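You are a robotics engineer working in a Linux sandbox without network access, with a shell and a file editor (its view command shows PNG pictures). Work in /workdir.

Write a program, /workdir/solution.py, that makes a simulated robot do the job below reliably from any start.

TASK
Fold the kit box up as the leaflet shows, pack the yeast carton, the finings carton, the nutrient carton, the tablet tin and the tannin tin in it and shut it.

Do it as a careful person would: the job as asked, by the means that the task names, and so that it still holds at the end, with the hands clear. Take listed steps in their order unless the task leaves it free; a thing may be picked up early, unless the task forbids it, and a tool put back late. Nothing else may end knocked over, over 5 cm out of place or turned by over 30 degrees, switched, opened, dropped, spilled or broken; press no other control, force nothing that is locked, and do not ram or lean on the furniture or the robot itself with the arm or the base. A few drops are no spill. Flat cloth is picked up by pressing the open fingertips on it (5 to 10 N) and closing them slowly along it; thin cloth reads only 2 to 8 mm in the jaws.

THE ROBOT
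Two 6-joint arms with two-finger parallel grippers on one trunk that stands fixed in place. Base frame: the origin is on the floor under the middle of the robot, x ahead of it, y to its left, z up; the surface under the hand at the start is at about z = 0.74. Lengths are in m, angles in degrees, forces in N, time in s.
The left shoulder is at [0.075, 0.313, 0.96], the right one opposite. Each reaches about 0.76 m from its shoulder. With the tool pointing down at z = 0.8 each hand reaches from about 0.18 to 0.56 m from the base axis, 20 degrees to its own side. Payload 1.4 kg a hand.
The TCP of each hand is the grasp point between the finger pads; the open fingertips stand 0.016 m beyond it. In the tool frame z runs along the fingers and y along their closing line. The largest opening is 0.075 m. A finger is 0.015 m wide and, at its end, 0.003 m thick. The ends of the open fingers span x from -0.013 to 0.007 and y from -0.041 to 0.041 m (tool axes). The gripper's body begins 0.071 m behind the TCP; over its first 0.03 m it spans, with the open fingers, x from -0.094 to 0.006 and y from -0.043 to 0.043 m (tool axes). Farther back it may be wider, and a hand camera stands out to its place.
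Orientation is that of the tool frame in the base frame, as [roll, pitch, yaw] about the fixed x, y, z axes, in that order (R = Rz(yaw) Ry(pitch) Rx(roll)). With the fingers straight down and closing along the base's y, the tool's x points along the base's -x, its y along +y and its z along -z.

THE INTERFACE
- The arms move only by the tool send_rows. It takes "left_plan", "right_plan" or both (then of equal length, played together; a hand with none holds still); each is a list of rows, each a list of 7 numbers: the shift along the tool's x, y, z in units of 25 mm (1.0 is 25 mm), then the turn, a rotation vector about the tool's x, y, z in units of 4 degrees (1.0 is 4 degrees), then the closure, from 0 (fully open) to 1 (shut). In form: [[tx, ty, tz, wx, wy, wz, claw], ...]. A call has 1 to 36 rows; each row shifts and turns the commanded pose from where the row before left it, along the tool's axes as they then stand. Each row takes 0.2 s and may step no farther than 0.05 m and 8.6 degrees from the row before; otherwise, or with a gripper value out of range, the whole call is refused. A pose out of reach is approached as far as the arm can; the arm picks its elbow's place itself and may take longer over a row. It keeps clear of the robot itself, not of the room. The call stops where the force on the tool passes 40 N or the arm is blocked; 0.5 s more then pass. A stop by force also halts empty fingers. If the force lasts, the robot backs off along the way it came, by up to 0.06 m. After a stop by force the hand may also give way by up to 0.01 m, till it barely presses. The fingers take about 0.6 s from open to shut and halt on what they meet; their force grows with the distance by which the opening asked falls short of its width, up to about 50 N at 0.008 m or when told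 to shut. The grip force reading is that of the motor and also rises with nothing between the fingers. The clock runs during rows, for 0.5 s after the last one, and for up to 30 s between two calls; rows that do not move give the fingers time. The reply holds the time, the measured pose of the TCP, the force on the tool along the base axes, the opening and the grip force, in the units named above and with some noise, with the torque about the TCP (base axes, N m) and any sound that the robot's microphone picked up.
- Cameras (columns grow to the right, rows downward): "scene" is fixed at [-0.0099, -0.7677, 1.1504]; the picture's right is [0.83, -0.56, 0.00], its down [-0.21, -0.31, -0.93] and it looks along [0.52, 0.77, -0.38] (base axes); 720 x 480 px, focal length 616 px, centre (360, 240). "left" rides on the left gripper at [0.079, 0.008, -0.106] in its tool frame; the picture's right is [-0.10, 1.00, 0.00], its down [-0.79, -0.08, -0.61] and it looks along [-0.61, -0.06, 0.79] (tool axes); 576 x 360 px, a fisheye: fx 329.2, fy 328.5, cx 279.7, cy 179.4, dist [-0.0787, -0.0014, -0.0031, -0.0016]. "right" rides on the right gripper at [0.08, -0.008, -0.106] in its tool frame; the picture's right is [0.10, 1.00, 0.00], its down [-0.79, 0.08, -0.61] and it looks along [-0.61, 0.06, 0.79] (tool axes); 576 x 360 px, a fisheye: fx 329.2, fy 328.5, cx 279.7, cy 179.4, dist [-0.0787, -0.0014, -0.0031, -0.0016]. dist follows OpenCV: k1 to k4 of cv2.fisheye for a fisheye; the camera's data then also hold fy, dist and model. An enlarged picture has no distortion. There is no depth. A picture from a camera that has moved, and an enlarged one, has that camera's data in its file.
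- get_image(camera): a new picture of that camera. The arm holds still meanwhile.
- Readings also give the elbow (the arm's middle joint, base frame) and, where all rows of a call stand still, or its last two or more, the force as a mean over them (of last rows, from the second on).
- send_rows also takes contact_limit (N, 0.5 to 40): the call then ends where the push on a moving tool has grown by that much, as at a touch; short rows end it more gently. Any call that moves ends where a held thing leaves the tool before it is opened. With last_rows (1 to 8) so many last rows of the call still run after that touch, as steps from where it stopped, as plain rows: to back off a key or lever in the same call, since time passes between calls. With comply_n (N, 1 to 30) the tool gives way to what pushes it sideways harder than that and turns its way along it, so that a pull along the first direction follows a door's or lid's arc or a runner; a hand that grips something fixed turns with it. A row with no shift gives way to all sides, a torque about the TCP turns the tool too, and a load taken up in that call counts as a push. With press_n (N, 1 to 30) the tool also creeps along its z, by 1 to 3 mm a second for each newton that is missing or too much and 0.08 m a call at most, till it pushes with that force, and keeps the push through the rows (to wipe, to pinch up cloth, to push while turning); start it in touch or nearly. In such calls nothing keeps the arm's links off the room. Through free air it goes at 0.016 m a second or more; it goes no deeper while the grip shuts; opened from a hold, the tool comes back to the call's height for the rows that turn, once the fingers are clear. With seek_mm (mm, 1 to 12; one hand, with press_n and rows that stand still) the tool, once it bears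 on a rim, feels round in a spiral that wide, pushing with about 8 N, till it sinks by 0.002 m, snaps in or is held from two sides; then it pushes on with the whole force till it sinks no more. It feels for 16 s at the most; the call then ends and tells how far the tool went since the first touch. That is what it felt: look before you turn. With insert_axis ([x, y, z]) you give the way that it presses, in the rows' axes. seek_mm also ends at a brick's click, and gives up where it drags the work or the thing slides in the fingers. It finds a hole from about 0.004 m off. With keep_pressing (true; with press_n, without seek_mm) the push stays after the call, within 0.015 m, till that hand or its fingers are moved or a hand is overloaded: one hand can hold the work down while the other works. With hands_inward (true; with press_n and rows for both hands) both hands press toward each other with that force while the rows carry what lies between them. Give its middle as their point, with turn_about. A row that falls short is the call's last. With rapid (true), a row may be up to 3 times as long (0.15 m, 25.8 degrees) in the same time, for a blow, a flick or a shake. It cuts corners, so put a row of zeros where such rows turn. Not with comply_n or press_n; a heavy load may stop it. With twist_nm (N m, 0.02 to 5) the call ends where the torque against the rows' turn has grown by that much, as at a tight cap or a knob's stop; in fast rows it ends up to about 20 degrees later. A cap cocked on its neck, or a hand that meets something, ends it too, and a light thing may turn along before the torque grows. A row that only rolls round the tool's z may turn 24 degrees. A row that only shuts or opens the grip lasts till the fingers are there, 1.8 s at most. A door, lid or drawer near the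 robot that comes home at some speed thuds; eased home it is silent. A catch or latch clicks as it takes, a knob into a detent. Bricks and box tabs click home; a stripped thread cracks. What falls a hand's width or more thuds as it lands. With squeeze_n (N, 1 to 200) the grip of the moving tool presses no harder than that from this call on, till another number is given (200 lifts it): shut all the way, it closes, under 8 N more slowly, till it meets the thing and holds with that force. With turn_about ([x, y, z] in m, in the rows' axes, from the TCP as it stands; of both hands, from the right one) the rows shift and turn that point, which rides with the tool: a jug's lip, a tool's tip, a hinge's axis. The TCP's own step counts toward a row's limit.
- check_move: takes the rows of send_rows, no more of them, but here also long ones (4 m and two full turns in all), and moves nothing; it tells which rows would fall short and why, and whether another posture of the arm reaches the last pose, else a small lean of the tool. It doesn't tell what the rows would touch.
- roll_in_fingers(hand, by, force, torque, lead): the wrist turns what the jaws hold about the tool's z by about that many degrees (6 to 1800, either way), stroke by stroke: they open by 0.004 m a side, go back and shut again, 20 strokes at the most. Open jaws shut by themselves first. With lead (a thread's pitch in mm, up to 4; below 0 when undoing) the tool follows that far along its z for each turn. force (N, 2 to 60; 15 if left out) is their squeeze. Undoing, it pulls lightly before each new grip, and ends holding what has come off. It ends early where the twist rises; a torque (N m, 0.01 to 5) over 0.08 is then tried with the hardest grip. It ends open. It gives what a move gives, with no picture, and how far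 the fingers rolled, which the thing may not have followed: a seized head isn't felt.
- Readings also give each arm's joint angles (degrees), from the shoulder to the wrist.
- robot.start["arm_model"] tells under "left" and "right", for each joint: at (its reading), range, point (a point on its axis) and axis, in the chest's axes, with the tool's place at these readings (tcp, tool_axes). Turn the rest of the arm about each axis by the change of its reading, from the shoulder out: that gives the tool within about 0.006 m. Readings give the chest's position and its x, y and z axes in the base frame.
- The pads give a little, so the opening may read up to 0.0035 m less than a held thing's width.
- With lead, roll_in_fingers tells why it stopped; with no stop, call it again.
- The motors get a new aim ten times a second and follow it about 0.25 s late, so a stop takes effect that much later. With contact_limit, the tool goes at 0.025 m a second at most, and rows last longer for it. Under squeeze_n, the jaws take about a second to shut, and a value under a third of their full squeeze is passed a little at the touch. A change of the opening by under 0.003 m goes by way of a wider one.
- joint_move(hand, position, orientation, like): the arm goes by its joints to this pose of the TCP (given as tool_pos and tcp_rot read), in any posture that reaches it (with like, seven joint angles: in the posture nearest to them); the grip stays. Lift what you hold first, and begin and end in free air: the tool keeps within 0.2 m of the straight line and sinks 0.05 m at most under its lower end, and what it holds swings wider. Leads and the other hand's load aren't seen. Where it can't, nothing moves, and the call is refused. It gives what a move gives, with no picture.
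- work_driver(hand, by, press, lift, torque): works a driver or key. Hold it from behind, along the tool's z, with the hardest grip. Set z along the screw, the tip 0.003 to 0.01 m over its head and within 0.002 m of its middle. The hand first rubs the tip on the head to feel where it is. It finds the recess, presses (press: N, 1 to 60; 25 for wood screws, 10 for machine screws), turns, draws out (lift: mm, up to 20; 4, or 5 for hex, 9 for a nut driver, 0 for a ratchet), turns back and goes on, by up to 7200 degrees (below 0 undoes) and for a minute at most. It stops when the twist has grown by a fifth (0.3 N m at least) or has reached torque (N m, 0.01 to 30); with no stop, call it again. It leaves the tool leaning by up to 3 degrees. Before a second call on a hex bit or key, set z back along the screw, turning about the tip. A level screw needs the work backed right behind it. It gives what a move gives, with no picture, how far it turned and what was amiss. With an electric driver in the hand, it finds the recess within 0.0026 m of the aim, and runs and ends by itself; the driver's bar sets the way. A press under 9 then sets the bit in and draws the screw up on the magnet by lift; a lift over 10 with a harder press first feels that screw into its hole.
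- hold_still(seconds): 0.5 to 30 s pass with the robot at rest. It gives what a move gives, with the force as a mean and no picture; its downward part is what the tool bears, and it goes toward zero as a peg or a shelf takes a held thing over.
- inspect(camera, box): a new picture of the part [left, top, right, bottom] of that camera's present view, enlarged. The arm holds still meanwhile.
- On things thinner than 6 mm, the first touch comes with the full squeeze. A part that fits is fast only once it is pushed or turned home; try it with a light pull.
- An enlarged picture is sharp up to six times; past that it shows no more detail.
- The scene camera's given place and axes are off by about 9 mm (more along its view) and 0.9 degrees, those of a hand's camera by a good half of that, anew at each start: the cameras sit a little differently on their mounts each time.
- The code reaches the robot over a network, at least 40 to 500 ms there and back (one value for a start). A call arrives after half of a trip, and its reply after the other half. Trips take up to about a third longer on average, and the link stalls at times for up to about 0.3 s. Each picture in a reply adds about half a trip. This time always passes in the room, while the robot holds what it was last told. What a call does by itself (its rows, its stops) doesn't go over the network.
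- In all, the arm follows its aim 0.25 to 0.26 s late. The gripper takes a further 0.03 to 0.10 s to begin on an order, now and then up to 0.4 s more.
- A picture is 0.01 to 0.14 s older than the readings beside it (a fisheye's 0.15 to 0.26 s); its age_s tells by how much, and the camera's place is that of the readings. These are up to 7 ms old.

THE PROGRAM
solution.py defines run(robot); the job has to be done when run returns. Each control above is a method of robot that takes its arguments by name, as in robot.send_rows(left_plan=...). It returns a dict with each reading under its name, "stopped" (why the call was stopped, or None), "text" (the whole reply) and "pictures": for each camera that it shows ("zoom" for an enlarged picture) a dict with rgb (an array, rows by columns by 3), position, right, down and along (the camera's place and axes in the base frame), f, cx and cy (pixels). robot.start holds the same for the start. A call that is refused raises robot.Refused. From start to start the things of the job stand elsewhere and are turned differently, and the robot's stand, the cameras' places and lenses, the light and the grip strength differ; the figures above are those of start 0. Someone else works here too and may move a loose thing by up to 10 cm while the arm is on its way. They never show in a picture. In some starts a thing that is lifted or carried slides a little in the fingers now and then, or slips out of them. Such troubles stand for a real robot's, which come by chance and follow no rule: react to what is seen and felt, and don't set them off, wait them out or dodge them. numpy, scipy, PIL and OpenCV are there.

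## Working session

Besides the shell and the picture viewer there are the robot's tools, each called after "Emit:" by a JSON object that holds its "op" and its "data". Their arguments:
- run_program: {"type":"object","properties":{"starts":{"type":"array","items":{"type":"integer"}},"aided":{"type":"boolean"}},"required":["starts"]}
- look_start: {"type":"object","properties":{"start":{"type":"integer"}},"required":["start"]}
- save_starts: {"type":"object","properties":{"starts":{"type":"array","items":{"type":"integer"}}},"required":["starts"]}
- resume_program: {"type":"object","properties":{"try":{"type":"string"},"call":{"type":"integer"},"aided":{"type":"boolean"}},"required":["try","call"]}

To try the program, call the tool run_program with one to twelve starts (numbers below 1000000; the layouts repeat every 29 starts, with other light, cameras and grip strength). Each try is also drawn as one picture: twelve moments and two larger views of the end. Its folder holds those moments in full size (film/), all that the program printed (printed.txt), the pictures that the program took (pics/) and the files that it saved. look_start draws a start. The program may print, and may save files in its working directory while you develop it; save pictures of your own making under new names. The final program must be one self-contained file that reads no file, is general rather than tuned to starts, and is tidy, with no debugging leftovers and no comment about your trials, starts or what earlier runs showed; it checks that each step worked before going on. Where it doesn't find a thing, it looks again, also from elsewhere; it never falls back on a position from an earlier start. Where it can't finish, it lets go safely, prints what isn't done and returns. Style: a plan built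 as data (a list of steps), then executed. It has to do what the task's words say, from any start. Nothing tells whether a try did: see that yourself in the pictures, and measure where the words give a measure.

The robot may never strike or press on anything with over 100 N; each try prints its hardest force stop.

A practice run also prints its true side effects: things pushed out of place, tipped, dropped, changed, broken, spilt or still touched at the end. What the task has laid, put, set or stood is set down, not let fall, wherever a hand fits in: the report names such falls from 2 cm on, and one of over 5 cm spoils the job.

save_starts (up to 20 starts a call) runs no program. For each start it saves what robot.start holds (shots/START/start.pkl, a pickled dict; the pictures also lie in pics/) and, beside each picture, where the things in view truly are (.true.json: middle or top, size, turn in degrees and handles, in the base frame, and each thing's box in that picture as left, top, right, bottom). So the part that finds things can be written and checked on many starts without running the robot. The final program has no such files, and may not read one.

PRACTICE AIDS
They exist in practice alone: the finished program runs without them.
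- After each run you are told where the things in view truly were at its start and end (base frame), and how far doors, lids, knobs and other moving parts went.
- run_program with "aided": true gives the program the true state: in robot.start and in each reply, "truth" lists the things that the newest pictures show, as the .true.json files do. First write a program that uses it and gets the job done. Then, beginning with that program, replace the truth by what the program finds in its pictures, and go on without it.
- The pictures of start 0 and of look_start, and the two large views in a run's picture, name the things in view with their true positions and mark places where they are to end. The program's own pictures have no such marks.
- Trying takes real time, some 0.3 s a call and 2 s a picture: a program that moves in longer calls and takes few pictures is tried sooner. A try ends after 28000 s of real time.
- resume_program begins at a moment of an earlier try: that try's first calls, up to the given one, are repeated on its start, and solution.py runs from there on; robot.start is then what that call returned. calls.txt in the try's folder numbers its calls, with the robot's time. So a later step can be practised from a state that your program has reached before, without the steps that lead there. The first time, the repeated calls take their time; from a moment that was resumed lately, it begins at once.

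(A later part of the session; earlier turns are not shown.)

```bash
cd /workdir/dev; sed -n 1,420p steps.py
```

```text
# ---------------------------------------------------------------- ways of the hands at the box
def lifted(way, height):
    return Way(pose(position=height * UP) @ way.tool, way.opening)


def backed(way, distance):
    return Way(way.tool @ pose(position=(0, 0, -distance)), way.opening)


class Crease:
    """A crease in cross-section: the inner fingertip pins the parent panel, the outer one works the flap.

    pin is that fingertip's distance from the crease, tilt the hand's lean toward the parent.
    """

    def __init__(self, box, name, along, camera_side):
        self.frame, self.pin, self.level = box.frame(), 0.01, 0.0
        self.out = np.array([*PANELS[name][2], 0.0])
        across = np.abs(self.out[[1, 0, 2]])
        self.point = np.array([*PANELS[name][1], 0.0]) * np.abs(self.out) + along * across
        self.camera_side = camera_side * across

    def way(self, tilt, span, press=0.0, share=1.0, lift=0.0, pull=0.0, ask=None):
        """The hand with its jaws span apart; share of the press lies on the inner fingertip."""
        t = np.radians(tilt)
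        closing, pointing = np.cos(t) * self.out + np.sin(t) * UP, np.sin(t) * self.out - np.cos(t) * UP
        tool = hand(self.point - self.pin * self.out + (CARD + self.level + lift) * UP + (span / 2 + 0.003) * closing,
                    pointing, self.camera_side)
        bearing = -np.sign(tool[:3, 1] @ closing) * (span / 2 + 0.002) * (2 * share - 1)
        return Way(self.frame @ tool, span if ask is None else ask,
                   self.frame[:3, :3] @ (-press * UP - pull * self.out), [0, bearing, TIP])

    def turned(self, angle):
        """The motion (base frame) that folds the flap further by this angle."""
        return self.frame @ about(self.point + CARD / 2 * UP, np.cross(self.out, UP), angle) @ inv(self.frame)

    def sweeping(self, length, fold, lean):
        """Tilt and span at which the outer finger holds a raised flap at this angle."""
        angle = np.radians(fold)
        tilts = np.radians(np.linspace(0, lean, 50))
        t = tilts[(length - 0.012) * np.sin(angle - tilts) >= self.pin * np.sin(tilts)][-1]
        radius = self.pin * np.sin(t) / np.sin(angle - t) if angle - t > np.pi / 2 else length
        return np.degrees(t), self.pin * np.cos(t) + radius * np.cos(angle - t) - 0.0015

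    def measure(self, arm):
        """Pin, height and tilt that the hand has now."""
        tool = inv(self.frame) @ arm.tool()
        closing = tool[:3, 1] * np.sign(tool[:3, 1] @ self.out)
        corner = apply(tool, [0, 0, TIP]) - (arm.opening / 2 + 0.003) * closing
        return (self.point - corner) @ self.out, corner[2] - CARD, np.degrees(np.arcsin(closing[2]))


def hold_ways(box, point, away, lean, camera_side):
    """Shut fingertips on a point of the flat card, the hand leaning the way given (box frame); camera_side 0 is the upper side."""
    pointing, aside = -np.sin(np.radians(lean)) * away - np.cos(np.radians(lean)) * UP, camera_side * np.cross(away, UP)
    way = Way(box.frame() @ hand([*point, CARD + 0.002] + 0.012 * aside, pointing, aside if camera_side else -away), 0.0)
    return [lifted(way, 0.05), way]


def ear_ways(box, name, flat, camera_side, turns, lean, brief=False):
    """An open hand comes down over a standing ear and its outer finger sweeps the ear in; with flat, shut fingers press it on to its wall.

    The hand turns with the ear between the two angles in turns, and leans along the box's y by lean.
    """
    side, narrow = PANELS[name][0], 0.0 if flat else 0.034
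    outward, onward = np.array([*PANELS[side][2], 0.0]), np.array([*PANELS[name][2], 0.0])
    wall = about(*crease(side), min(box.angles[side] + 2, 88))
    slant = turn([-1, 0, 0], lean) @ turn(np.cross(UP, outward), 3)

    def way(fold, off=0.0, push=0.0, lift=0.0):
        opening = narrow + (0 if flat else 1.5 * off)
        yaw = slant @ turn(np.cross(outward, onward), np.clip(fold, *turns))
        tool = hand(np.zeros(3), yaw @ -UP, camera_side * yaw @ onward)
        finger = hand_points(tool, opening)
        radius = 0.037 if flat else np.interp(fold, [0, 50, 125], [0.043, 0.038, 0.05])
        height = np.interp(fold, [0, 50, 125], [0.016, 0.021, 0.015])
        finger = finger[(finger @ yaw @ UP < 0.033) & (flat | (finger @ yaw @ outward > 0))]
        frame = wall @ about(*crease(name), fold)
        normal, radial = frame[:3, 2], frame[:3, :3] @ onward
        ahead = finger @ normal
        weight = np.exp((ahead - ahead.max()) / 0.004)
        aim = apply(frame, outward * 0.126 + onward * (EAR_Y + radius))
        tip = np.linalg.solve([normal, radial, UP], [aim @ normal - ahead.max() - off,
                                                     (aim - weight @ finger / weight.sum()) @ radial, height + lift])
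        return Way(box.frame() @ pose(position=tip) @ tool, opening, box.frame()[:3, :3] @ normal * push)
    start, (end, rest) = box.angles[name], (177, 72) if flat else (127, 54)
    if brief:
        return [way(start, 0.015, lift=0.05), way(start, 0.015), way(45 + start / 2), way(90), way(end), way(rest, lift=0.05)]
    return ([way(start, 0.015, lift=0.05), way(start, 0.015), way(start, 0.005)]
            + [way(fold, 0.0, np.interp(fold, [start, start + 50, 130, 170], [0.5, 1.5, 1.5, 6])) for fold in np.linspace(start + 3, end, 16)]
            + [way(end, 0.0, 7 if flat else 1.5)] * 2
            + [way(fold) for fold in np.linspace(end, rest + 4, 5)[1:]] + [way(rest, lift=0.025), way(rest, lift=0.055)])


def wall_grip(box, name, along, camera_side, lean):
    """The way to hold a standing side wall from above."""
    outward = np.array([*PANELS[name][2], 0.0])
    tool = hand(outward * 0.124 + [0, along, CARD / 2], turn(UP, lean) @ -outward, [0, camera_side, 0])
    return Way(box.panel(name) @ tool, 0.036)


def inner_grip(box, along, camera_side, give, front, opening=0.0, pull=0.0):
    """The way to hold the standing inner wall, and to pull along it, with the front wall at this angle; the top crease gives a share of that."""
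    panel = box.panel('inner', front=front, top=box.angles['top'] - give * (front - box.angles['front']))
    return Way(panel @ hand([along, INNER_END + 0.024, CARD / 2], [0, 1, 0], [camera_side, 0, 0]), opening, -pull * panel[:3, 1])


class Front:
    """The front wall, or its part beyond the top crease, in cross-section: u runs outward from the crease, z up from it.

    The outer fingertip bears on the wall at radius; push is a learnt outward force on top of the expected one.
    """
    LEAN, STEEP, UPRIGHT = 45, 58, 84

    def __init__(self, box, along, camera_side, hinge=-END_Y):
        self.frame, self.along, self.camera_side, self.hinge = box.frame(), along, camera_side, hinge
        self.radius, self.push, self.opening = 0.037, 0.0, 0.066 if hinge == -END_Y else 0.04

    def way(self, tip, lean, opening, force=(0, 0), ask=None):
        """The hand, leaning outward, with the end of its outer finger's pad at tip (u, z)."""
        t = np.radians(lean)
        u, z = np.array(tip) - opening / 2 * np.array([np.cos(t), -np.sin(t)])
        tool = hand([self.along, self.hinge - u, z + CARD / 2], [0, np.sin(t), -np.cos(t)], [self.camera_side, 0, 0])
        return Way(self.frame @ tool, opening if ask is None else ask, self.frame[:3, :3] @ [0, -force[0], force[1]])

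    def pad(self, arm):
        """Points (u, z) along the outer finger's pad, from its end."""
        tool = inv(self.frame) @ arm.tool()
        pad = apply(tool, [[0, -np.sign(tool[1, 1]) * arm.opening / 2, TIP - s] for s in np.arange(0, 0.04, 0.001)])
        return self.hinge - pad[:, 1], pad[:, 2] - CARD / 2

    def height(self, arm):
        return self.pad(arm)[1][0]

    def measure(self, arm):
        """The angle at which the outer finger holds the wall, and its tip's radius."""
        u, z = self.pad(arm)
        radius = np.hypot(u, z)
        return np.degrees(np.arctan2(z, u) + CARD / 2 / radius)[radius < max(0.056, radius[0] + 1e-6)].max(), radius[0]

    def raising(self, angle, rest):
        """The outer finger, under the wall's far edge, holds it at this angle.

        A push near the top crease, with a pull along the card, bends that crease and spares the inner wall's.
        """
        lean, radius, pull = np.interp(angle, [50, 80], [self.LEAN, self.STEEP]), self.radius, 0.0
        if self.hinge == TOP_Y:
            radius, pull = np.interp(angle, [22, 42, 120], [radius, 0.025, 0.029]), np.interp(angle, [max(42, rest), max(52, rest + 10)], [0, 3])
        tip = radius * heading(angle) if angle + lean > 90 else 0.056 * heading(angle) - (0.056 - radius) * heading(90 - lean)
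        tip -= CARD / 2 * heading(angle + 90)
        force = 0.19 * np.clip((angle - rest) / 30, 0, 1) / np.interp(angle, [42, 50], [0.056, radius])
        force = (force - self.push) * heading(angle + 90) + pull * heading(angle)
        force -= 2j * (tip.imag < 0)
        return self.way((tip.real, max(tip.imag, 0.0025)), lean, self.opening, (force.real, force.imag))

    def nearing(self, rest):
        way = self.raising(rest, rest)
        return [Way(pose(position=self.frame[:3, :3] @ [0, -back, rise]) @ way.tool, way.opening, way.force * (rise == 0))
                for back, rise in ((0.04, 0.075), (0.032, 0.02), (0.022, 0.0))]

    def astride(self, span, ask, height, press=0.0, lean=0.0):
        return self.way((span / 2 - 0.003, height), lean, span, (0, -press), ask=ask)

    def clasping(self, height, ask, press=0.0):
        """Astride the rolled wall, a little leant inward: the inner fingertip bears on its foot, the outer pad on its top."""
        span = 0.0095 + (WALL - height) * 0.06
        return self.way((span - 0.008, height), -3.5, span, (0, -press), ask)

    def rolling(self, lean, depth=0.0, press=0.0):
        """The hand straightens about its outer fingertip, so that the inner one rolls the inner wall in."""
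        height = self.radius - depth
        force = np.interp(lean, [6, 20, 48, self.STEEP], [0, 0, -2.5, -4]) + self.push, np.interp(lean, [6, 20, 50], [-10, -7, 0]) - press
        return self.way((CARD / 2 + height * np.cos(np.radians(self.UPRIGHT)), height), lean,
                        0.027 if depth else np.interp(lean, [20, 38, self.STEEP], [0.033, 0.037, 0.043]), force)


class Lid:
    """The lid, pushed from behind by the shut fingers.

    camera is the hand's turn about its fingers, swing its turn about the vertical.
    """
    FOOT, FAR, NEAR, TOP = 0.166, 0.125, 0.05, 0.095      # where the fingertips bear, along the card from the lid's crease

    def __init__(self, box, camera, swing):
        self.box, self.camera, self.swing = box, camera, swing

    def way(self, back, lid, radius, push=0.0, against=0.0, off=0.0):
        """against is the other hand's push on the flap, which this one takes up."""
        name, end = ('flap', FLAP_END) if LID_Y + radius > FLAP_Y else ('lid', FLAP_Y)
        panel = panel_frames({**self.box.angles, 'back': back, 'lid': lid})[name]
        slant = turn(UP, self.swing) @ turn([-1, 0, 0], np.interp(back + lid, [60, 150], [55, 35]))
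        tool = hand(np.zeros(3), slant @ -UP, slant @ turn(UP, self.camera) @ [0, -1, 0])
        edges = np.vstack([finger_edges(tool, 0.0), hand_points(tool, 0.0)]) @ panel[:3, :3]
        facing = (edges[:, 1] < end - LID_Y - radius) & (np.abs(edges[:, 0]) < WING_X)
        tip = apply(panel, [0, LID_Y + radius, -edges[facing, 2].max() - off])
        force = panel[:3, :3] @ [0, -0.18 * push * (name == 'lid'), push] - against * np.array([0, 0.8, np.interp(lid, [60, 80], [0.4, 0.75])])
        return Way(self.box.frame() @ pose(position=tip) @ tool, 0.0, self.box.frame()[:3, :3] @ force)

    def path(self, *marks):
        """Ways through marks (back, lid, radius, push), the first left out."""
        ways = []
        for a, b in zip(np.array(marks), np.array(marks[1:])):
            count = int(max(abs(b[:2].sum() - a[:2].sum()) / 3, abs(b[2] - a[2]) / 0.012)) + 2
            ways += [self.way(*mark) for mark in np.linspace(a, b, count + 1)[1:]]
        return ways

    def nearing(self, back, lid, radius):
        way = self.way(back, lid, radius, off=0.008)
        behind = Way(pose(position=self.box.frame()[:3, 1] * 0.045 + 0.005 * UP) @ way.tool, way.opening)
        return [lifted(behind, 0.05), behind, way]

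    def prising(self):
        """The flat lid is lifted by a push at its flap's foot, far enough to leave a gap under it."""
        back, lid = self.box.angles['back'], self.box.angles['lid']
        return [(back, lid, self.FOOT, 0), (back, lid, self.FOOT, 3.5), (17, 13, self.FOOT, 3.5), (40, 16, self.FOOT, 2.5)]

    def raising(self):
        back, lid = self.box.angles['back'], self.box.angles['lid']
        first = (back, lid, np.interp(back + lid, [8, 25], [0.139, self.FAR]), 0)
        return [first, (max(back + 8, 58), max(lid, 10), self.FAR, 1.5), (92, max(lid + 5, 16), self.NEAR, 4)]

    def shutting(self):
        return self.raising() + [(92, 38, self.NEAR, 6.5), (92, 58, self.NEAR, 6.5)]

    def pressing(self):
        return [(90, 75, self.TOP, 0), (90, 90, self.TOP, 0)]

    def measure(self, arm):
        """The angle at which the fingertips hold the lid on the upright back wall."""
        _, y, z = apply(inv(self.box.frame()) @ arm.tool(), [0, 0, TIP]) - [0, END_Y, WALL + CARD / 2]
        return np.degrees(np.arctan2(-y, z) + 0.0045 / np.hypot(y, z))


class Tuck:
    """The back of one finger catches the flap's edge and carries it down behind the front wall, like a shoehorn.

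    Places in the cross-section are complex numbers, y + iz.
    """
    OPEN, CATCH, RADIUS, LOWEST = 0.04, 0.012, 0.144, -5
    HINGE = 0.083 + 0.0503j

    def __init__(self, box, along, camera_side):
        self.box, self.along, self.camera_side = box, along, camera_side
        self.more = 0.0      # learnt push, on top of the expected one
        self.take(back=90, lid=60)

    def take(self, **angles):
        self.frame = self.box.frame()
        self.first = self.polar(complex(*apply(panel_frames({**self.box.angles, **angles})['flap'], [0, FLAP_END, 0.001])[1:]))

    def polar(self, point):
        return abs(point - self.HINGE), np.degrees(np.angle(-np.conj(point - self.HINGE)))

    def finger(self, point, lean, opening, depth, force):
        """The finger on the side that the hand points to, with its back on this point, depth short of its end."""
        down, across = heading(lean - 90), heading(lean)
        tip = point + depth * down - (opening / 2 + np.interp(depth, TIP - FINGER[:, 0], FINGER[:, 2])) * across
        tool = hand([self.along, tip.real, tip.imag], [0, down.real, down.imag], [self.camera_side, 0, 0])
        return Way(self.frame @ tool, opening, self.frame[:3, :3] @ [0, force.real, force.imag],
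                   [0, np.sign(tool[1, 1]) * opening / 2, TIP - depth])

    def stage(self, share):
        """The flap edge's radius and elevation about the lid's crease at this share of the way, and the force on it."""
        radius, elevation = self.first
        bent = 1 - (1 - share) ** 2.5
        elevation += (self.LOWEST - elevation) * share
        force = (5.5 + self.more) * bent * heading(-elevation)
        return radius + (self.RADIUS - radius) * bent, elevation, force

    def way(self, share, off=0.0):
        radius, elevation, force = self.stage(share)
        return self.finger(self.HINGE - (radius + off) * heading(-elevation), np.clip(29 - elevation, 0, 30), self.OPEN, self.CATCH, force)

    def seated(self, depth, pull=0.0):
        """The finger lies on the front wall's inner edge, between it and the flap, and reaches this far past that edge."""
        point = -0.0725 + 0.052j + 0.003 * heading(28) + depth * heading(-62)
        return self.finger(point, 28, self.OPEN, 0.0, pull * heading(118))

    def lid(self, share):
        """The lid's angle at this share of the way."""
        radius, elevation, _ = self.stage(share)
        length, flap = FLAP_Y - LID_Y, FLAP_END - FLAP_Y
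        return 90 - elevation - np.degrees(np.arccos(min(1, (length ** 2 + radius ** 2 - flap ** 2) / (2 * length * radius))))

    def measure(self, arm):
        """The radius and elevation that the finger's catching point has."""
        tool = inv(self.frame) @ arm.tool()
        return self.polar(complex(*apply(tool, [0, np.sign(tool[1, 1]) * (arm.opening / 2 + 0.0064), TIP - self.CATCH])[1:]))


def heading(degrees):
    return np.exp(1j * np.radians(degrees))


ROLLED = {'front': 90, 'top': 88, 'inner': 92, 'front ear+': 90, 'front ear-': 90, 'side+': 89, 'side-': 89}
SHUT = {'back': 88, 'lid': 92}
# name: its width, the places along its crease to work at, the farthest that it is bent
FLAPS = {'side+': (0.0485, (0.0, -0.025, 0.025), 140), 'side-': (0.0485, (0.0, -0.025, 0.025), 140),
         'wing+': (0.04, (0.222, 0.205), 140), 'wing-': (0.04, (0.222, 0.205), 140),
         'flap': (0.04, (0.0, -0.03, 0.03), 108), 'top': (0.0543, (0.018, -0.018, 0.036, -0.036), 140), 'front': (0.0525, (0.018, -0.018), 60)}


# ---------------------------------------------------------------- the work
# how a hand may hold the card down: lean, swing, camera side
HOLDS = [(lean, swing, side) for lean, swings, sides in ((20, (0, 30, -20), (1, -1, 0)), (26, (0, 15, -15), (0,)), (32, (0, 30, -20), (1, -1)), (45, (0, 20, -20), (1, -1)))
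         for swing in swings for side in sides]
GOOD = 0.15      # ease beyond this is of no use
SLANTS = np.array([hand(np.zeros(3), [a, b, -1], turn(UP, yaw) @ [1, 0, 0])
                   for a, b, yaw in itertools.product(*[np.linspace(-0.8, 0.8, 5)] * 2, range(0, 360, 30))])


class Option:
    """One way for an arm to do a piece of work, as a few of its poses."""

    def __init__(self, arm, ways, box, touch=(), cost=0.0, margin=0.0, **how):
        self.arm, self.ways, self.cost, self.how = arm, ways, cost, how
        self.cap = GOOD
        self.keep_off(panel_slabs(box, touch), margin)

    def keep_off(self, slabs, margin=0.0):
        skin, links = skin_points(self.ways), Room.postures(self.arm, self.ways)[1][:, GIRTH > 0]
        self.cap = min([self.cap] + [10 * min(slab.distance(skin).min(), slab.distance(links).min() - GIRTH.max()) - 10 * margin + 0.02
                                     for slab in slabs])

    def rate(self, room, motions=np.eye(4)[None]):
        return np.minimum(room.ease(self.arm, self.ways, motions), self.cap) - self.cost


class Pairs:
    """Holds for one arm and works for the other, rated as the best two whose hands keep clear of each other."""

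    def __init__(self, holds, works):
        self.holds, self.works = holds, works
        pressing = np.array([[hand_points(lifted(hold.ways[-1], -sink).tool, 0.0) for sink in (0.0, 0.07)] for hold in holds])
        gaps = [cKDTree(np.vstack([hand_points(way.tool, way.opening) for way in work.ways])).query(pressing)[0].min((1, 2)) for work in works]
        self.apart = 10 * (np.array(gaps) - 0.025) + 0.04

    def rate(self, room, motions):
        holds = np.array([hold.rate(room, motions) for hold in self.holds])
        return np.max([np.minimum(work.rate(room, motions), np.minimum(holds, apart[:, None]).max(0))
                       for work, apart in zip(self.works, self.apart)], 0)


class Job:
    def __init__(self, robot, mover, box):
        self.robot, self.mover, self.box, self.room = robot, mover, box, Room()
        self.left, self.right = mover.arms['left'], mover.arms['right']
        self.arms, self.tried = (self.right, self.left), Counter()

    # ---- getting about
    def other(self, arm):
        return self.right if arm is self.left else self.left

    def cloud(self, arm):
        return self.room.postures(arm, [Way(arm.tool(), arm.opening)])[1]

    def travel(self, arm, way, margin=0.008):
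        """Up, over and down to a way in free air, by the lowest route that is clear of the box by this margin."""
        mover, here, other = self.mover, self.mover.here(arm), self.cloud(self.other(arm))
        slabs, routes = panel_slabs(self.box), []
        for clear in (0.05, 0.085, 0.12, 0.16, 0.2, 0.24):
            ends = [lifted(w, max(0.0, self.box.table + clear - hand_points(w.tool, w.opening)[:, 2].min())) for w in (here, way)]
            first, last = (arm.solve(w.tool, seed_for(arm, w.tool))[0] for w in ends)
            route = [Way(arm.chain.forward(first + (last - first) * s), way.opening) for s in np.linspace(0.04, 0.96, 16)]
            points = self.room.postures(arm, route)[1]
            ease = min([0.1, self.room.ease(arm, route)[0] + 0.03, self.room.apart(points, other),
                        10 * (points[..., 2].min() - self.box.table - 0.02)]
                       + [10 * ((slab.distance(points) - GIRTH).min() - margin) for slab in slabs])
            routes.append((ease - 0.3 * clear, first, last))
            if ease > 0.06:
                break
        _, first, last = max(routes, key=lambda route: route[0])
        if gap(here.tool, arm.chain.forward(first))[0] > 0.003:
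            mover.line(arm, Way(arm.chain.forward(first), here.opening), free=True)
        mover.swing(arm, last, way.opening)
        if gap(way.tool, arm.chain.forward(last))[0] > 0.002:
            mover.line(arm, way, 0.012, free=True)

    def park(self, arm):
        """Draw the arm up and aside."""
        way = Way(hand([0.29, 0.5 if arm is self.left else -0.52, self.box.table + 0.18], -UP, [-1, 0, 0]), arm.asked)
        if gap(way.tool, arm.tool())[0] > 0.03:
            self.travel(arm, way)

    def make_way(self, option):
        """Park the other arm if it is in this option's way."""
        other = self.other(option.arm)
        if self.room.apart(self.room.postures(option.arm, option.ways)[1], self.cloud(other)) < 0.7:
            self.park(other)

    def best(self, options):
        return max(options, key=lambda option: option.rate(self.room)[0])

    def best_pair(self, holds, works):
        """The hold and the work, for one arm each, that go best together."""
        rates = {option: option.rate(self.room)[0] for option in holds + works}
        clouds = {option: self.room.postures(option.arm, [option.ways[-1], lifted(option.ways[-1], -0.07)] if option in holds else option.ways)[1]
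                  for option in rates}
        best = (-np.inf, None, None)
        for hold, work in sorted(itertools.product(holds, works), key=lambda pair: -min(rates[pair[0]], rates[pair[1]])):
            least, both = min(rates[hold], rates[work]), 0.05 * (rates[hold] + rates[work])
            if least + both > best[0]:
                score = min(least, self.room.apart(clouds[hold], clouds[work]) - hold.cost - work.cost) + both
                best = max(best, (score, hold, work), key=lambda pair: pair[0])
        self.robot.say('pair', best[0], rates[best[1]], rates[best[2]])
        return best[1:]

    # ---- looking
    def view(self, arm, target, distances, worth):
        """Take the hand's camera to the free place round the target that is worth the most; returns its picture and pose."""
        slants = SLANTS[SLANTS[:, 2, :3] @ SIGHT < -0.62]
        tools, eye = np.concatenate([slants] * len(distances)), [Way(np.eye(4), FULL_OPENING)]
        tools[:, :3, 3] = target - np.concatenate([slants[:, :3, :3] @ (distance * SIGHT + arm.seat[:3, 3]) for distance in distances])
        points, other = self.room.postures(arm, eye, tools)[1], self.cloud(self.other(arm))[0]
        gaps = [slab.distance(points) - GIRTH - 0.03 for slab in panel_slabs(self.box)] + [points[..., 2] - self.box.table - 0.07]
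        gaps += [cKDTree(other[part]).query(points)[0] - GIRTH - GIRTH[part].max() - 0.05 for part in (GIRTH == 0, GIRTH > 0)]
        ease = np.minimum(self.room.ease(arm, eye, tools) - 0.08, 10 * np.hstack(gaps).min(1))
        score = 20 * np.minimum(ease, 0) - 0.35 * np.abs(arm.chain.inverse(tools)[0] - arm.joints()).max(1)
```

```bash
cd /workdir/dev; sed -n 420,800p steps.py
```

```text
        score = 20 * np.minimum(ease, 0) - 0.35 * np.abs(arm.chain.inverse(tools)[0] - arm.joints()).max(1)
        near = np.argsort(-score)[:max(10, min(150, (ease > -0.03).sum()))]
        best = near[np.argmax(score[near] + worth(tools[near] @ arm.mount()))]
        self.travel(arm, Way(tools[best], FULL_OPENING))
        return self.robot.get_image(camera=arm.side)['pictures'][arm.side], arm.camera()

    def sight(self, arm, hinges, earlier):
        """A sighting of the box that shows these hinges well, from another side than the earlier ones."""
        box, blockers = self.box, self.cloud(self.other(arm))[0]
        middles = [apply(box.panel(name), [*np.mean(PANELS[name][3], 0), 0]) for name in hinges or ['floor']]
        target = 0.6 * np.mean(middles, 0) + 0.4 * apply(box.frame(), [0, 0, 0.02])

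        def worth(cameras):
            apart = [np.linalg.norm(cameras[:, :3, 3] - sighting.camera[:3, 3], axis=1) for sighting in earlier]
            return view_worth(box, hinges, arm.lens, cameras, blockers) + 7 * np.min(apart + [np.full(len(cameras), 0.22)], 0)
        return Sighting(*self.view(arm, target, (0.27, 0.33), worth), self.cloud(arm)[0], blockers)

    def locate(self, arm, expected=()):
        """Look at the box from two or more places, till its place and its angles are sure; expected holds those just worked on."""
        box, sightings = self.box, []
        box.angles.update(expected)
        before, hinges = copy.deepcopy(box), [name for name in expected if name not in box.fixed]
        for count in range(1, 6):
            sightings.append(self.sight(arm, hinges, sightings))
            if count > 1:
                fit, sure = fit_box(before, sightings, expected)
                box.place = fit.place
                box.angles.update(zip(HINGES, fit.angles))
                self.robot.say('fit', fit.agreement, sure, fit.doubtful())
                hinges = fit.doubtful() or hinges
                if sure and not fit.doubtful() or count > 3 and fit.agreement > 0.33:
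                    break

    # ---- moving the box to where the arms work well
    def motions(self):
        """Shifts and turns of the box that keep it on the free table, and what each costs."""
        centre, points = self.box.frame()[:3, 3], footprint(self.box)
        steps = np.array(list(itertools.product(np.arange(-0.14, 0.15, 0.02), np.arange(-0.12, 0.25, 0.03), range(-40, 41, 10))))
        turns = Rotation.from_euler('z', steps[:, 2:], degrees=True).as_matrix()
        motions = np.tile(np.eye(4), (len(steps), 1, 1))
        motions[:, :3, :3], motions[:, :3, 3] = turns, centre + steps * [1, 1, 0] - turns @ centre
        moved = points @ turns.transpose(0, 2, 1) + motions[:, None, :3, 3]
        now, end = self.room.margin(points).min(), self.room.margin(moved).min(1)
        fits = (end >= min(now, 0.01)) & (self.room.margin((moved + points) / 2).min(1) >= min(now, 0.01) - 0.005)
        fits &= centre[0] + steps[:, 0] >= min(centre[0], self.room.edge + 0.085)
        length, beyond = np.linalg.norm(steps * [1, 1, 0.002], axis=1), np.maximum(0, self.room.edge + 0.01 - moved[..., 0].min(1))
        cost = np.where(length > 1e-6, 0.03 + 0.2 * length, 0.0) + 2 * np.maximum(0, 0.03 - end) + 0.7 * beyond
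        return motions[fits], cost[fits]

    def arrange(self, *needs):
        """Move the box, if need be more than once, to where all needs are best met; each need is a list of options."""
        first = inv(self.box.frame())

        def rate(motions):
            moved = motions @ self.box.frame() @ first
            return np.min([np.max([option.rate(self.room, moved) for option in need], 0) for need in needs], 0)
        for enough in (0.07, 0.02, -0.02):
            if rate(np.eye(4)[None])[0] > enough and self.room.margin(footprint(self.box)).min() > enough / 9:
                return
            grips = [grip for grip in self.slide_options() + self.drag_options() if grip.rate(self.room)[0] + grip.cost > -0.05]
            if not grips:
                return
            motions, cost = self.motions()
            turned = motions[:, 0, 0] < 0.999
            holds = np.array([np.minimum(grip.rate(self.room, motions), grip.rate(self.room)) - 9 * turned * (grip.how['move'] == self.drag)
                              for grip in grips])
            chosen = np.argmax(np.minimum(rate(motions), np.where(holds.max(0) > -0.15, holds.max(0) + 0.12, -9)) - cost)
            self.robot.say('arrange', rate(np.eye(4)[None]), rate(motions[[chosen]]), (apply(motions[chosen], self.box.frame()[:3, 3]) - self.box.frame()[:3, 3]) * 1000, np.degrees(rotvec(motions[chosen][:3, :3])[2]))
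            if np.allclose(motions[chosen], np.eye(4)):
                return
            grip, motion = grips[np.argmax(holds[:, chosen])], motions[chosen]
            self.park(self.other(grip.arm))
            grip.how['move'](grip, motion)
            self.box.set_frame(motion @ self.box.frame())
            self.locate(grip.arm)

    def slide_options(self):
        """Ways to move the box by a side wall that stands free of the lid."""
        return [Option(arm, [backed(way, 0.04), way], self.box, (name,), abs(lean) / 1000, move=self.slide)
                for name in ('side+', 'side-') if self.box.angles[name] > 50 and self.lid_angle() < 80
                for arm, side, lean in itertools.product(self.arms, (1, -1), (0, -30, 30))
                for way in [wall_grip(self.box, name, 0.0, side, lean)]]

    def drag_options(self):
        """Ways to shift the empty box with the open fingertips pressed on its floor."""
        if self.box.angles['back'] > 25:
            return []
        flat = max(self.box.angles['side+'], self.box.angles['side-']) < 50
        ways = [Way(self.box.frame() @ hand([x, 0.055 if flat else 0.015, CARD], -UP, turn(UP, yaw) @ [1, 0, 0]), 0.07 if flat else 0.05)
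                for x, yaw in itertools.product((0.0, -0.04, 0.04), range(0, 360, 90 if flat else 45))]
        return [Option(arm, [lifted(way, 0.04), way], self.box, (), 0.0 if flat else 0.12, move=self.drag) for arm in self.arms for way in ways]

    def drag(self, grip, motion):
        arm, mover, (above, way) = grip.arm, self.mover, grip.ways
        self.travel(arm, above)
        mover.line(arm, lifted(way, 0.006), 0.012, free=True)
        start, end = Way(way.tool, way.opening, -6 * UP), Way(motion @ way.tool, way.opening, -6 * UP)
        mover.follow(arm, [lifted(way, 0.002), Way(way.tool, way.opening, -3 * UP), start])
        shift = (end.tool - start.tool)[:3, 3]
        start.force = end.force = start.force + 2 * shift / (np.linalg.norm(shift) + 0.005)
        mover.follow(arm, between(start, end, 0.008, 2.5), rest=3)
        self.let_up(arm)

    def take_wall(self, grip):
        arm, (above, way) = grip.arm, grip.ways[:2]
        self.travel(arm, above)
        self.mover.line(arm, way, 0.012, free=True)
        self.mover.trim(arm, 0.002)
        self.squeeze(arm, Way(way.tool, 0.0), 20)

    def leave_wall(self, arm, way):
        self.mover.follow(arm, [way], rest=4)
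        self.mover.line(arm, backed(way, 0.05), free=True)

    def slide(self, grip, motion):
        arm, mover, way = grip.arm, self.mover, grip.ways[1]
        self.take_wall(grip)
        start, end = Way(lifted(way, 0.003).tool, 0.0), Way(motion @ lifted(way, 0.003).tool, 0.0)
        mover.follow(arm, [start] + between(start, end, 0.01, 3), rest=2)
        mover.trim(arm, 0.003, 1)
        self.leave_wall(arm, Way(motion @ way.tool, way.opening))

    # ---- folding a flap with one hand
    def flap_options(self, name):
        options = []
        for arm, along, side, lean in itertools.product(self.arms, FLAPS[name][1], (1, -1), (39, 34, 30) if name == 'top' else (49, 42, 35)):
            if name in ('top', 'front') and along * side < 0:
                continue
            c = Crease(self.box, name, along, side)
            ways = [c.way(0, 0.06, lift=0.045), c.way(-6, 0.06), c.way(lean + 2, 0.045), c.way(lean, 0.003)]
            if name == 'front':
                c.pin = -0.014
                ways = [c.way(0, FULL_OPENING, lift=0.06), c.way(-6, 0.06), c.way(lean + 2, 0.053)]
            elif self.folded(name) > 66:
                c.pin, lean = FLAPS[name][0] + 0.006, min(lean, 42)
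                ways[2:] = [c.way(lean - 4, 0.05), c.way(lean - 4, 0.02)]
            touch = {'top': ('top', 'inner'), 'front': ('front', 'top', 'inner', 'front ear+', 'front ear-')}.get(name, (name,))
            kind = (name, arm.side, along, side)
            cost = (39 - lean) / 300 if name == 'top' else (49 - lean) / 140 + abs(along - np.mean(FLAPS[name][1])) / 3
            options.append(Option(arm, ways, self.box, touch, cost + 0.012 * self.tried[kind], crease=c, lean=lean, kind=kind))
        return options

    def squeeze(self, arm, way, force):
        self.mover.follow(arm, [way], rest=6, squeeze_n=force)

    def stroke(self, arm, name, crease, lean):
        """Grip a flap between its edge and its crease, and lean the hand toward the parent panel."""
        mover, length, rest = self.mover, FLAPS[name][0], self.folded(name)
        flat, reach = rest < 20, length * np.cos(np.radians(rest))
        crease.frame, crease.level, crease.pin = self.box.frame(), 0.0, 0.009
        wide = reach + crease.pin + 0.008 + min(rest, 30) / 10000
        if name == 'front':
            crease.pin, wide = -0.014, FULL_OPENING
            mover.line(arm, crease.way(-2.8, wide, lift=0.014), free=True)
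            crease.pin = 0.011
        mover.line(arm, crease.way(-2.8, wide, lift=0.007), 0.006, free=True)
        mover.trim(arm)
        mover.follow(arm, [crease.way(-2.8, wide, lift=0.003), crease.way(-2.8, wide, lift=0.001)]
                     + [crease.way(-2.8, wide, force, 0.4) for force in (3, 3, 6, 12)])
        press, share = (21, 0.8 if name == 'front' else 0.45) if flat else (14, 0.7)
        crease.pin, crease.level, tilt = crease.measure(arm)
        arm.rebase(crease.way(tilt, wide))
        mover.follow(arm, [crease.way(tilt, wide, press, share)])
        press -= np.clip(arm.force[2] - press - 1, 0, 6)
        crease.pin, ask = 0.003, reach - (0.005 if name == 'top' and flat else 0.007 if rest < 25 else 0.01)
        self.squeeze(arm, crease.way(tilt, reach - 0.002, press, share, pull=2 * flat, ask=ask), 20)
        for easing in (0.2, 0.4, 0.6):
            if flat and arm.opening > reach + 0.002:
                mover.follow(arm, [crease.way(tilt - 3 * easing, reach - 0.002, press * (1 - easing), share - easing / 2, pull=3,
                                              ask=ask if name == 'top' else reach - 0.0035)], rest=4)
        leaned = 0
        crease.pin, span = crease.measure(arm)[0], arm.opening
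        if not flat or span > reach - 0.0055:
            leaned = min(lean, FLAPS[name][2] - np.degrees(np.arccos(min(1, span / length))))
            mover.follow(arm, [crease.way(tilt, span, press, part, pull=2 * flat, ask=arm.asked) for part in (share, 0.8)]
                         + [crease.way(tilt + t, span, press - t * (press - 10) / 50, 1, pull=2 * flat, ask=ask)
                            for t in np.linspace(2, leaned + 3, 10)])
        if name not in ('top', 'front') and rest > 16:
            leaned, ask = self.close_on(arm, name, crease, leaned, lean, ask)
        (crease.pin, height, tilt), span = crease.measure(arm), arm.opening
        if span < 0.006:
            back, held = -6, arm.tool()
            mover.follow(arm, [Way(crease.turned(t - tilt) @ held, 0.0, -3 * UP) for t in np.linspace(tilt, back, 8)])
        else:
            back = max(0.0, leaned - 22 - rest / 3)
            mover.follow(arm, [crease.way(t, span, 6, ask=ask) for t in np.linspace(leaned, back, 7)])
        crease.level = max(crease.level, min(crease.measure(arm)[1], 0.02))
        crease.pin, wide = crease.measure(arm)[0], span + 0.024
        crease.pin += 0.008
        mover.follow(arm, [crease.way(back, span + (wide - span) * s, lift=lift, ask=min(wide, FULL_OPENING))
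                           for s, lift in ((0.4, 0.002), (1, 0.006), (1, 0.012))]
                     + [crease.way(back * (1 - s), wide, lift=0.012 + 0.036 * s, ask=min(wide, FULL_OPENING)) for s in (0.25, 0.5, 0.75, 1)])

    def close_on(self, arm, name, crease, leaned, lean, ask):
        """Close the jaws step by step, so that the outer one sweeps the flap up; returns the hand's lean and the opening asked."""
        length, _, farthest = FLAPS[name]
        crease.pin = crease.measure(arm)[0]
        while arm.opening > 0.005:
            span, held, ask = arm.opening, ask, max(0.0, min(ask - 0.004, arm.opening - 0.012))
            crease.pin += 0.001
            tilts = np.linspace(leaned, min(lean, farthest - np.degrees(np.arccos(ask / length))), 4)[1:]
            if tilts[-1] < leaned:
                self.mover.follow(arm, [crease.way(t, span, 9, ask=held) for t in tilts])
            leaned = tilts[-1]
            self.squeeze(arm, crease.way(leaned + 1, max(0.003, ask + 0.003), 9, ask=ask), 30)
            if arm.opening > span - 0.004:
                break
        return leaned, ask

    def overfold(self, arm, name, crease, lean):
        """Pin the parent panel well inside the crease and close the jaws, so that the flap goes far past upright."""
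        mover, length, rest = self.mover, FLAPS[name][0], self.folded(name)
        crease.frame, crease.level, crease.pin = self.box.frame(), 0.0, length + 0.007
        tilts = np.linspace(14, max(14, crease.sweeping(length, rest, lean)[0] - 6), 20)
        pins = (0.072 - length * np.cos(np.radians(rest - tilts))) / np.cos(np.radians(tilts))
        tilt = tilts[(pins >= crease.pin) | (tilts == tilts[0])][-1]
        crease.pin = min(crease.pin, pins[tilts == tilt][0])
        mover.line(arm, crease.way(0, FULL_OPENING, lift=0.06), free=True)
        mover.follow(arm, [crease.way(tilt * s, FULL_OPENING, lift=0.006 + 0.054 * (1 - s)) for s in np.linspace(0.15, 1, 7)], free=True)
        mover.follow(arm, [crease.way(tilt, FULL_OPENING, lift=0.002)] + [crease.way(tilt, FULL_OPENING, force) for force in (3, 8, 14)])
        crease.pin = crease.measure(arm)[0]

        def holding(fold):
            return crease.way(*crease.sweeping(length, fold, lean), np.interp(fold, [110, 150], [14, 22]), np.interp(fold, [120, 165], [1, 0.4]))
        first = next(fold for fold in np.arange(rest + 5, 122, 3) if fold > 112 or crease.sweeping(length, fold, lean)[1] < FULL_OPENING)
        if mover.follow(arm, between(mover.here(arm), holding(first)) + [holding(fold) for fold in np.linspace(first, 122, 4)[1:]], squeeze_n=25):
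            mover.follow(arm, [holding(122)] * 2)
        crease.pin = crease.measure(arm)[0]
        for fold in (145, 160, 170):
            self.squeeze(arm, holding(fold), 25)
        crease.pin = crease.measure(arm)[0]
        mover.follow(arm, [crease.way(t, min(span, FULL_OPENING), 5) for t, span in
                           [crease.sweeping(length, fold, lean) for fold in (135, 115, 95)] + [(22, FULL_OPENING), (15, FULL_OPENING)]]
                     + [crease.way(15 * (1 - s), FULL_OPENING, lift=0.06 * s) for s in (0.1, 0.25, 0.5, 0.75, 1)])

    def folded(self, name):
        return self.box.angles[name] + (self.box.angles['inner'] if name == 'top' else 0)

    def fold_flap(self, name, least):
        """Crease a flap, stroke by stroke, till it rests at this angle or more."""
        for _ in range(16):
            rest = self.folded(name)
            if rest > least:
                return True
            self.arrange(self.flap_options(name))
            option = self.best(self.flap_options(name))
            arm, crease, lean = option.arm, option.how['crease'], option.how['lean']
            self.robot.say(name, option.how['kind'], lean, option.rate(self.room))
            self.make_way(option)
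            self.travel(arm, option.ways[0])
            if rest > 66:
                self.overfold(arm, name, crease, lean)
                least, expected = least - 1, max(rest, 88)
            else:
                self.stroke(arm, name, crease, lean)
                expected = max(rest, min(rest + 15 if rest < 16 else 75, 0.55 * FLAPS[name][2]))
            self.locate(arm, {'top': expected - self.box.angles['inner'], 'inner': self.box.angles['inner']} if name == 'top' else {name: expected})
            if self.folded(name) < rest + 3:
                self.tried[option.how['kind']] += 1
                least -= rest > least - 6
        return False

    def fold_sides(self, least):
        """The side wall that is the easier to get at comes first; the box can then be moved by it."""
        names = sorted(('side+', 'side-'), key=lambda name: -self.best(self.flap_options(name)).rate(self.room)[0])
        return all(self.fold_flap(name, least) for name in names)

    def squaring_options(self, name):
        options = []
        for arm, along, side, tilt in itertools.product(self.arms, (0.0, -0.025, 0.025), (1, -1), (6, 20)):
            c = Crease(self.box, name, along, side)
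            c.pin = 0.032
            options.append(Option(arm, [c.way(tilt, FULL_OPENING, lift=0.06), c.way(tilt, FULL_OPENING), c.way(tilt, 0.035)],
                                  self.box, (name,), abs(along) + tilt / 1000, crease=c, tilt=tilt))
        return options

    def square_side(self, name, least):
        """Turning its ears in has left the side wall leaning: pin the floor and pinch the wall upright again."""
        mover, length = self.mover, FLAPS[name][0]
        for attempt in range(3):
            if self.box.angles[name] > least - 4 * attempt:
                break
            self.arrange(self.squaring_options(name))
            option = self.best(self.squaring_options(name))
            arm, crease, tilt = option.arm, option.how['crease'], option.how['tilt']
            self.robot.say('square', name, arm.side, tilt, option.rate(self.room))
            self.make_way(option)
            self.travel(arm, option.ways[0])
            mover.line(arm, crease.way(tilt, FULL_OPENING, lift=0.006), 0.012, free=True)
            mover.follow(arm, [crease.way(tilt, FULL_OPENING, lift=0.002)] + [crease.way(tilt, FULL_OPENING, force) for force in (3, 8, 14)])
            crease.pin = crease.measure(arm)[0]
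            span = crease.pin * np.cos(np.radians(tilt)) + length * np.cos(np.radians(94 - tilt)) - 0.0015
            spans = np.linspace(FULL_OPENING, span, 7)
            mover.follow(arm, [crease.way(tilt, s, 16) for s in spans] + [crease.way(tilt, span, 16, ask=max(0.0, span - 0.008))], rest=4, squeeze_n=12)
            mover.follow(arm, [crease.way(tilt, s, 6) for s in spans[::-1]]
                         + [crease.way(tilt, FULL_OPENING, lift=lift) for lift in (0.002, 0.01, 0.03, 0.06)])
            self.locate(arm, {name: 82})
        return self.box.angles[name] > least - 14

    # ---- work for two hands
    def arm_at(self, end):
        """The arm on whose side the box's back (1) or front (-1) lies."""
        return self.left if end * np.cos(self.box.place[2]) > 0 else self.right

    def hold_options(self, end, points, holds=HOLDS):
        arm, options = self.arm_at(end), []
        for point, (lean, swing, side) in itertools.product(points, holds):
            away, kind = turn(UP, swing if arm is self.left else -swing) @ [0, end, 0], (arm.side, lean, swing, side)
            options.append(Option(arm, hold_ways(self.box, point, away, lean, side), self.box, (), lean / 5000 + 0.04 * self.tried[kind],
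                                  0.007, kind=kind))
        best = max(option.cap - option.cost for option in options)
        return [option for option in options if option.cap - option.cost > best - 0.1]

    def hold_down(self, hold, force, above=0.012):
        """Press the shut fingertips on the flat card; tells whether they got there."""
        def at(lift, press=0.0):
            return Way(lifted(hold.ways[-1], lift).tool, 0.0, [0, 0, -press])
        arm = hold.arm
        self.robot.say('hold', hold.how, hold.cap, apply(inv(self.box.frame()) @ hold.ways[-1].tool, [0, 0, TIP]) * 1000)
        self.make_way(hold)
        self.travel(arm, at(above))
        stopped = self.mover.follow(arm, [at(lift) for lift in np.arange(above - 0.006, 0.004, -0.006)]
                                    + [at(0.002), at(0, 3), at(0, 3), at(0, force / 2), at(0, force)], rest=2)
        if not stopped and abs(arm.force[2] - force) > 3:
            self.mover.follow(arm, [at(0, 2 * force - arm.force[2])], rest=2)
        miss = apply(arm.tool(), [0, 0, TIP]) - apply(hold.ways[-1].tool, [0, 0, TIP])
        if stopped or miss[2] > 0.009 or np.linalg.norm(miss) > 0.022:
            self.robot.say('hold failed', miss * 1000)
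            self.tried[hold.how.get('kind')] += 1
            self.let_up(arm)
            self.locate(arm)
            return False
        return True

    def let_up(self, arm):
        here = arm.tool()
        away = unit(UP - here[:3, 2])
        self.mover.follow(arm, [Way(pose(position=away * lift) @ here, arm.asked) for lift in (0.004, 0.012, 0.03, 0.05, 0.07)])

    def ear_options(self, name, flat):
        """Ways for the arm at the ear's end of the box to turn it."""
        options, end = [], PANELS[name][2][1]
        spans = ((90, 150), (90, 90), (150, 150), (45, 45)) if flat else ((0, 90), (25, 90), (0, 55), (25, 55))
        for side, (rank, turns), lean in itertools.product((1, -1), enumerate(spans), (0, 20, 32, 41)):
            how = (flat, side, turns, lean * end)
            options.append(Option(self.arm_at(end), ear_ways(self.box, name, *how, True), self.box, (name, PANELS[name][0])[:1 + flat],
                                  rank / 80 + lean / 700 + 0.03 * self.tried[name, how], how=how))
        return options

    def turn_ear(self, name, least=62):
        """One hand holds the floor down, the other sweeps the ear in."""
        flat = least > 70

        def holds():
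            return self.hold_options(-PANELS[name][2][1], [(0, y) for y in (-0.055, -0.025, 0.0, 0.025, 0.055)])
        for attempt in range(6):
            if self.box.angles[name] > least - 2 * attempt:
                return True
            if not flat:
                self.square_side(PANELS[name][0], 66)
            self.arrange([Pairs(holds(), self.ear_options(name, flat))])
            hold, work = self.best_pair(holds(), self.ear_options(name, flat))
            arm = work.arm
            self.robot.say(name, arm.side, work.how['how'], work.cap)
            if not self.hold_down(hold, 18):
                continue
            self.tried[name, work.how['how']] += 1
            self.travel(arm, work.ways[0])
            ways = ear_ways(self.box, name, *work.how['how'])
            self.mover.line(arm, ways[1], 0.012, free=True)
            self.mover.follow(arm, ways[2:8])
            self.mover.follow(arm, ways[8:-6])
            self.mover.follow(arm, ways[-6:])
            self.let_up(hold.arm)
            self.park(hold.arm)
            self.locate(arm, {name: 93 if flat else 68})
        return self.box.angles[name] > least - 10

    def front_options(self, hinge, rest, ends):
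        """Ways for the arm before the box to get a finger under a wall; ends gives the poses that follow."""
        options = []
```

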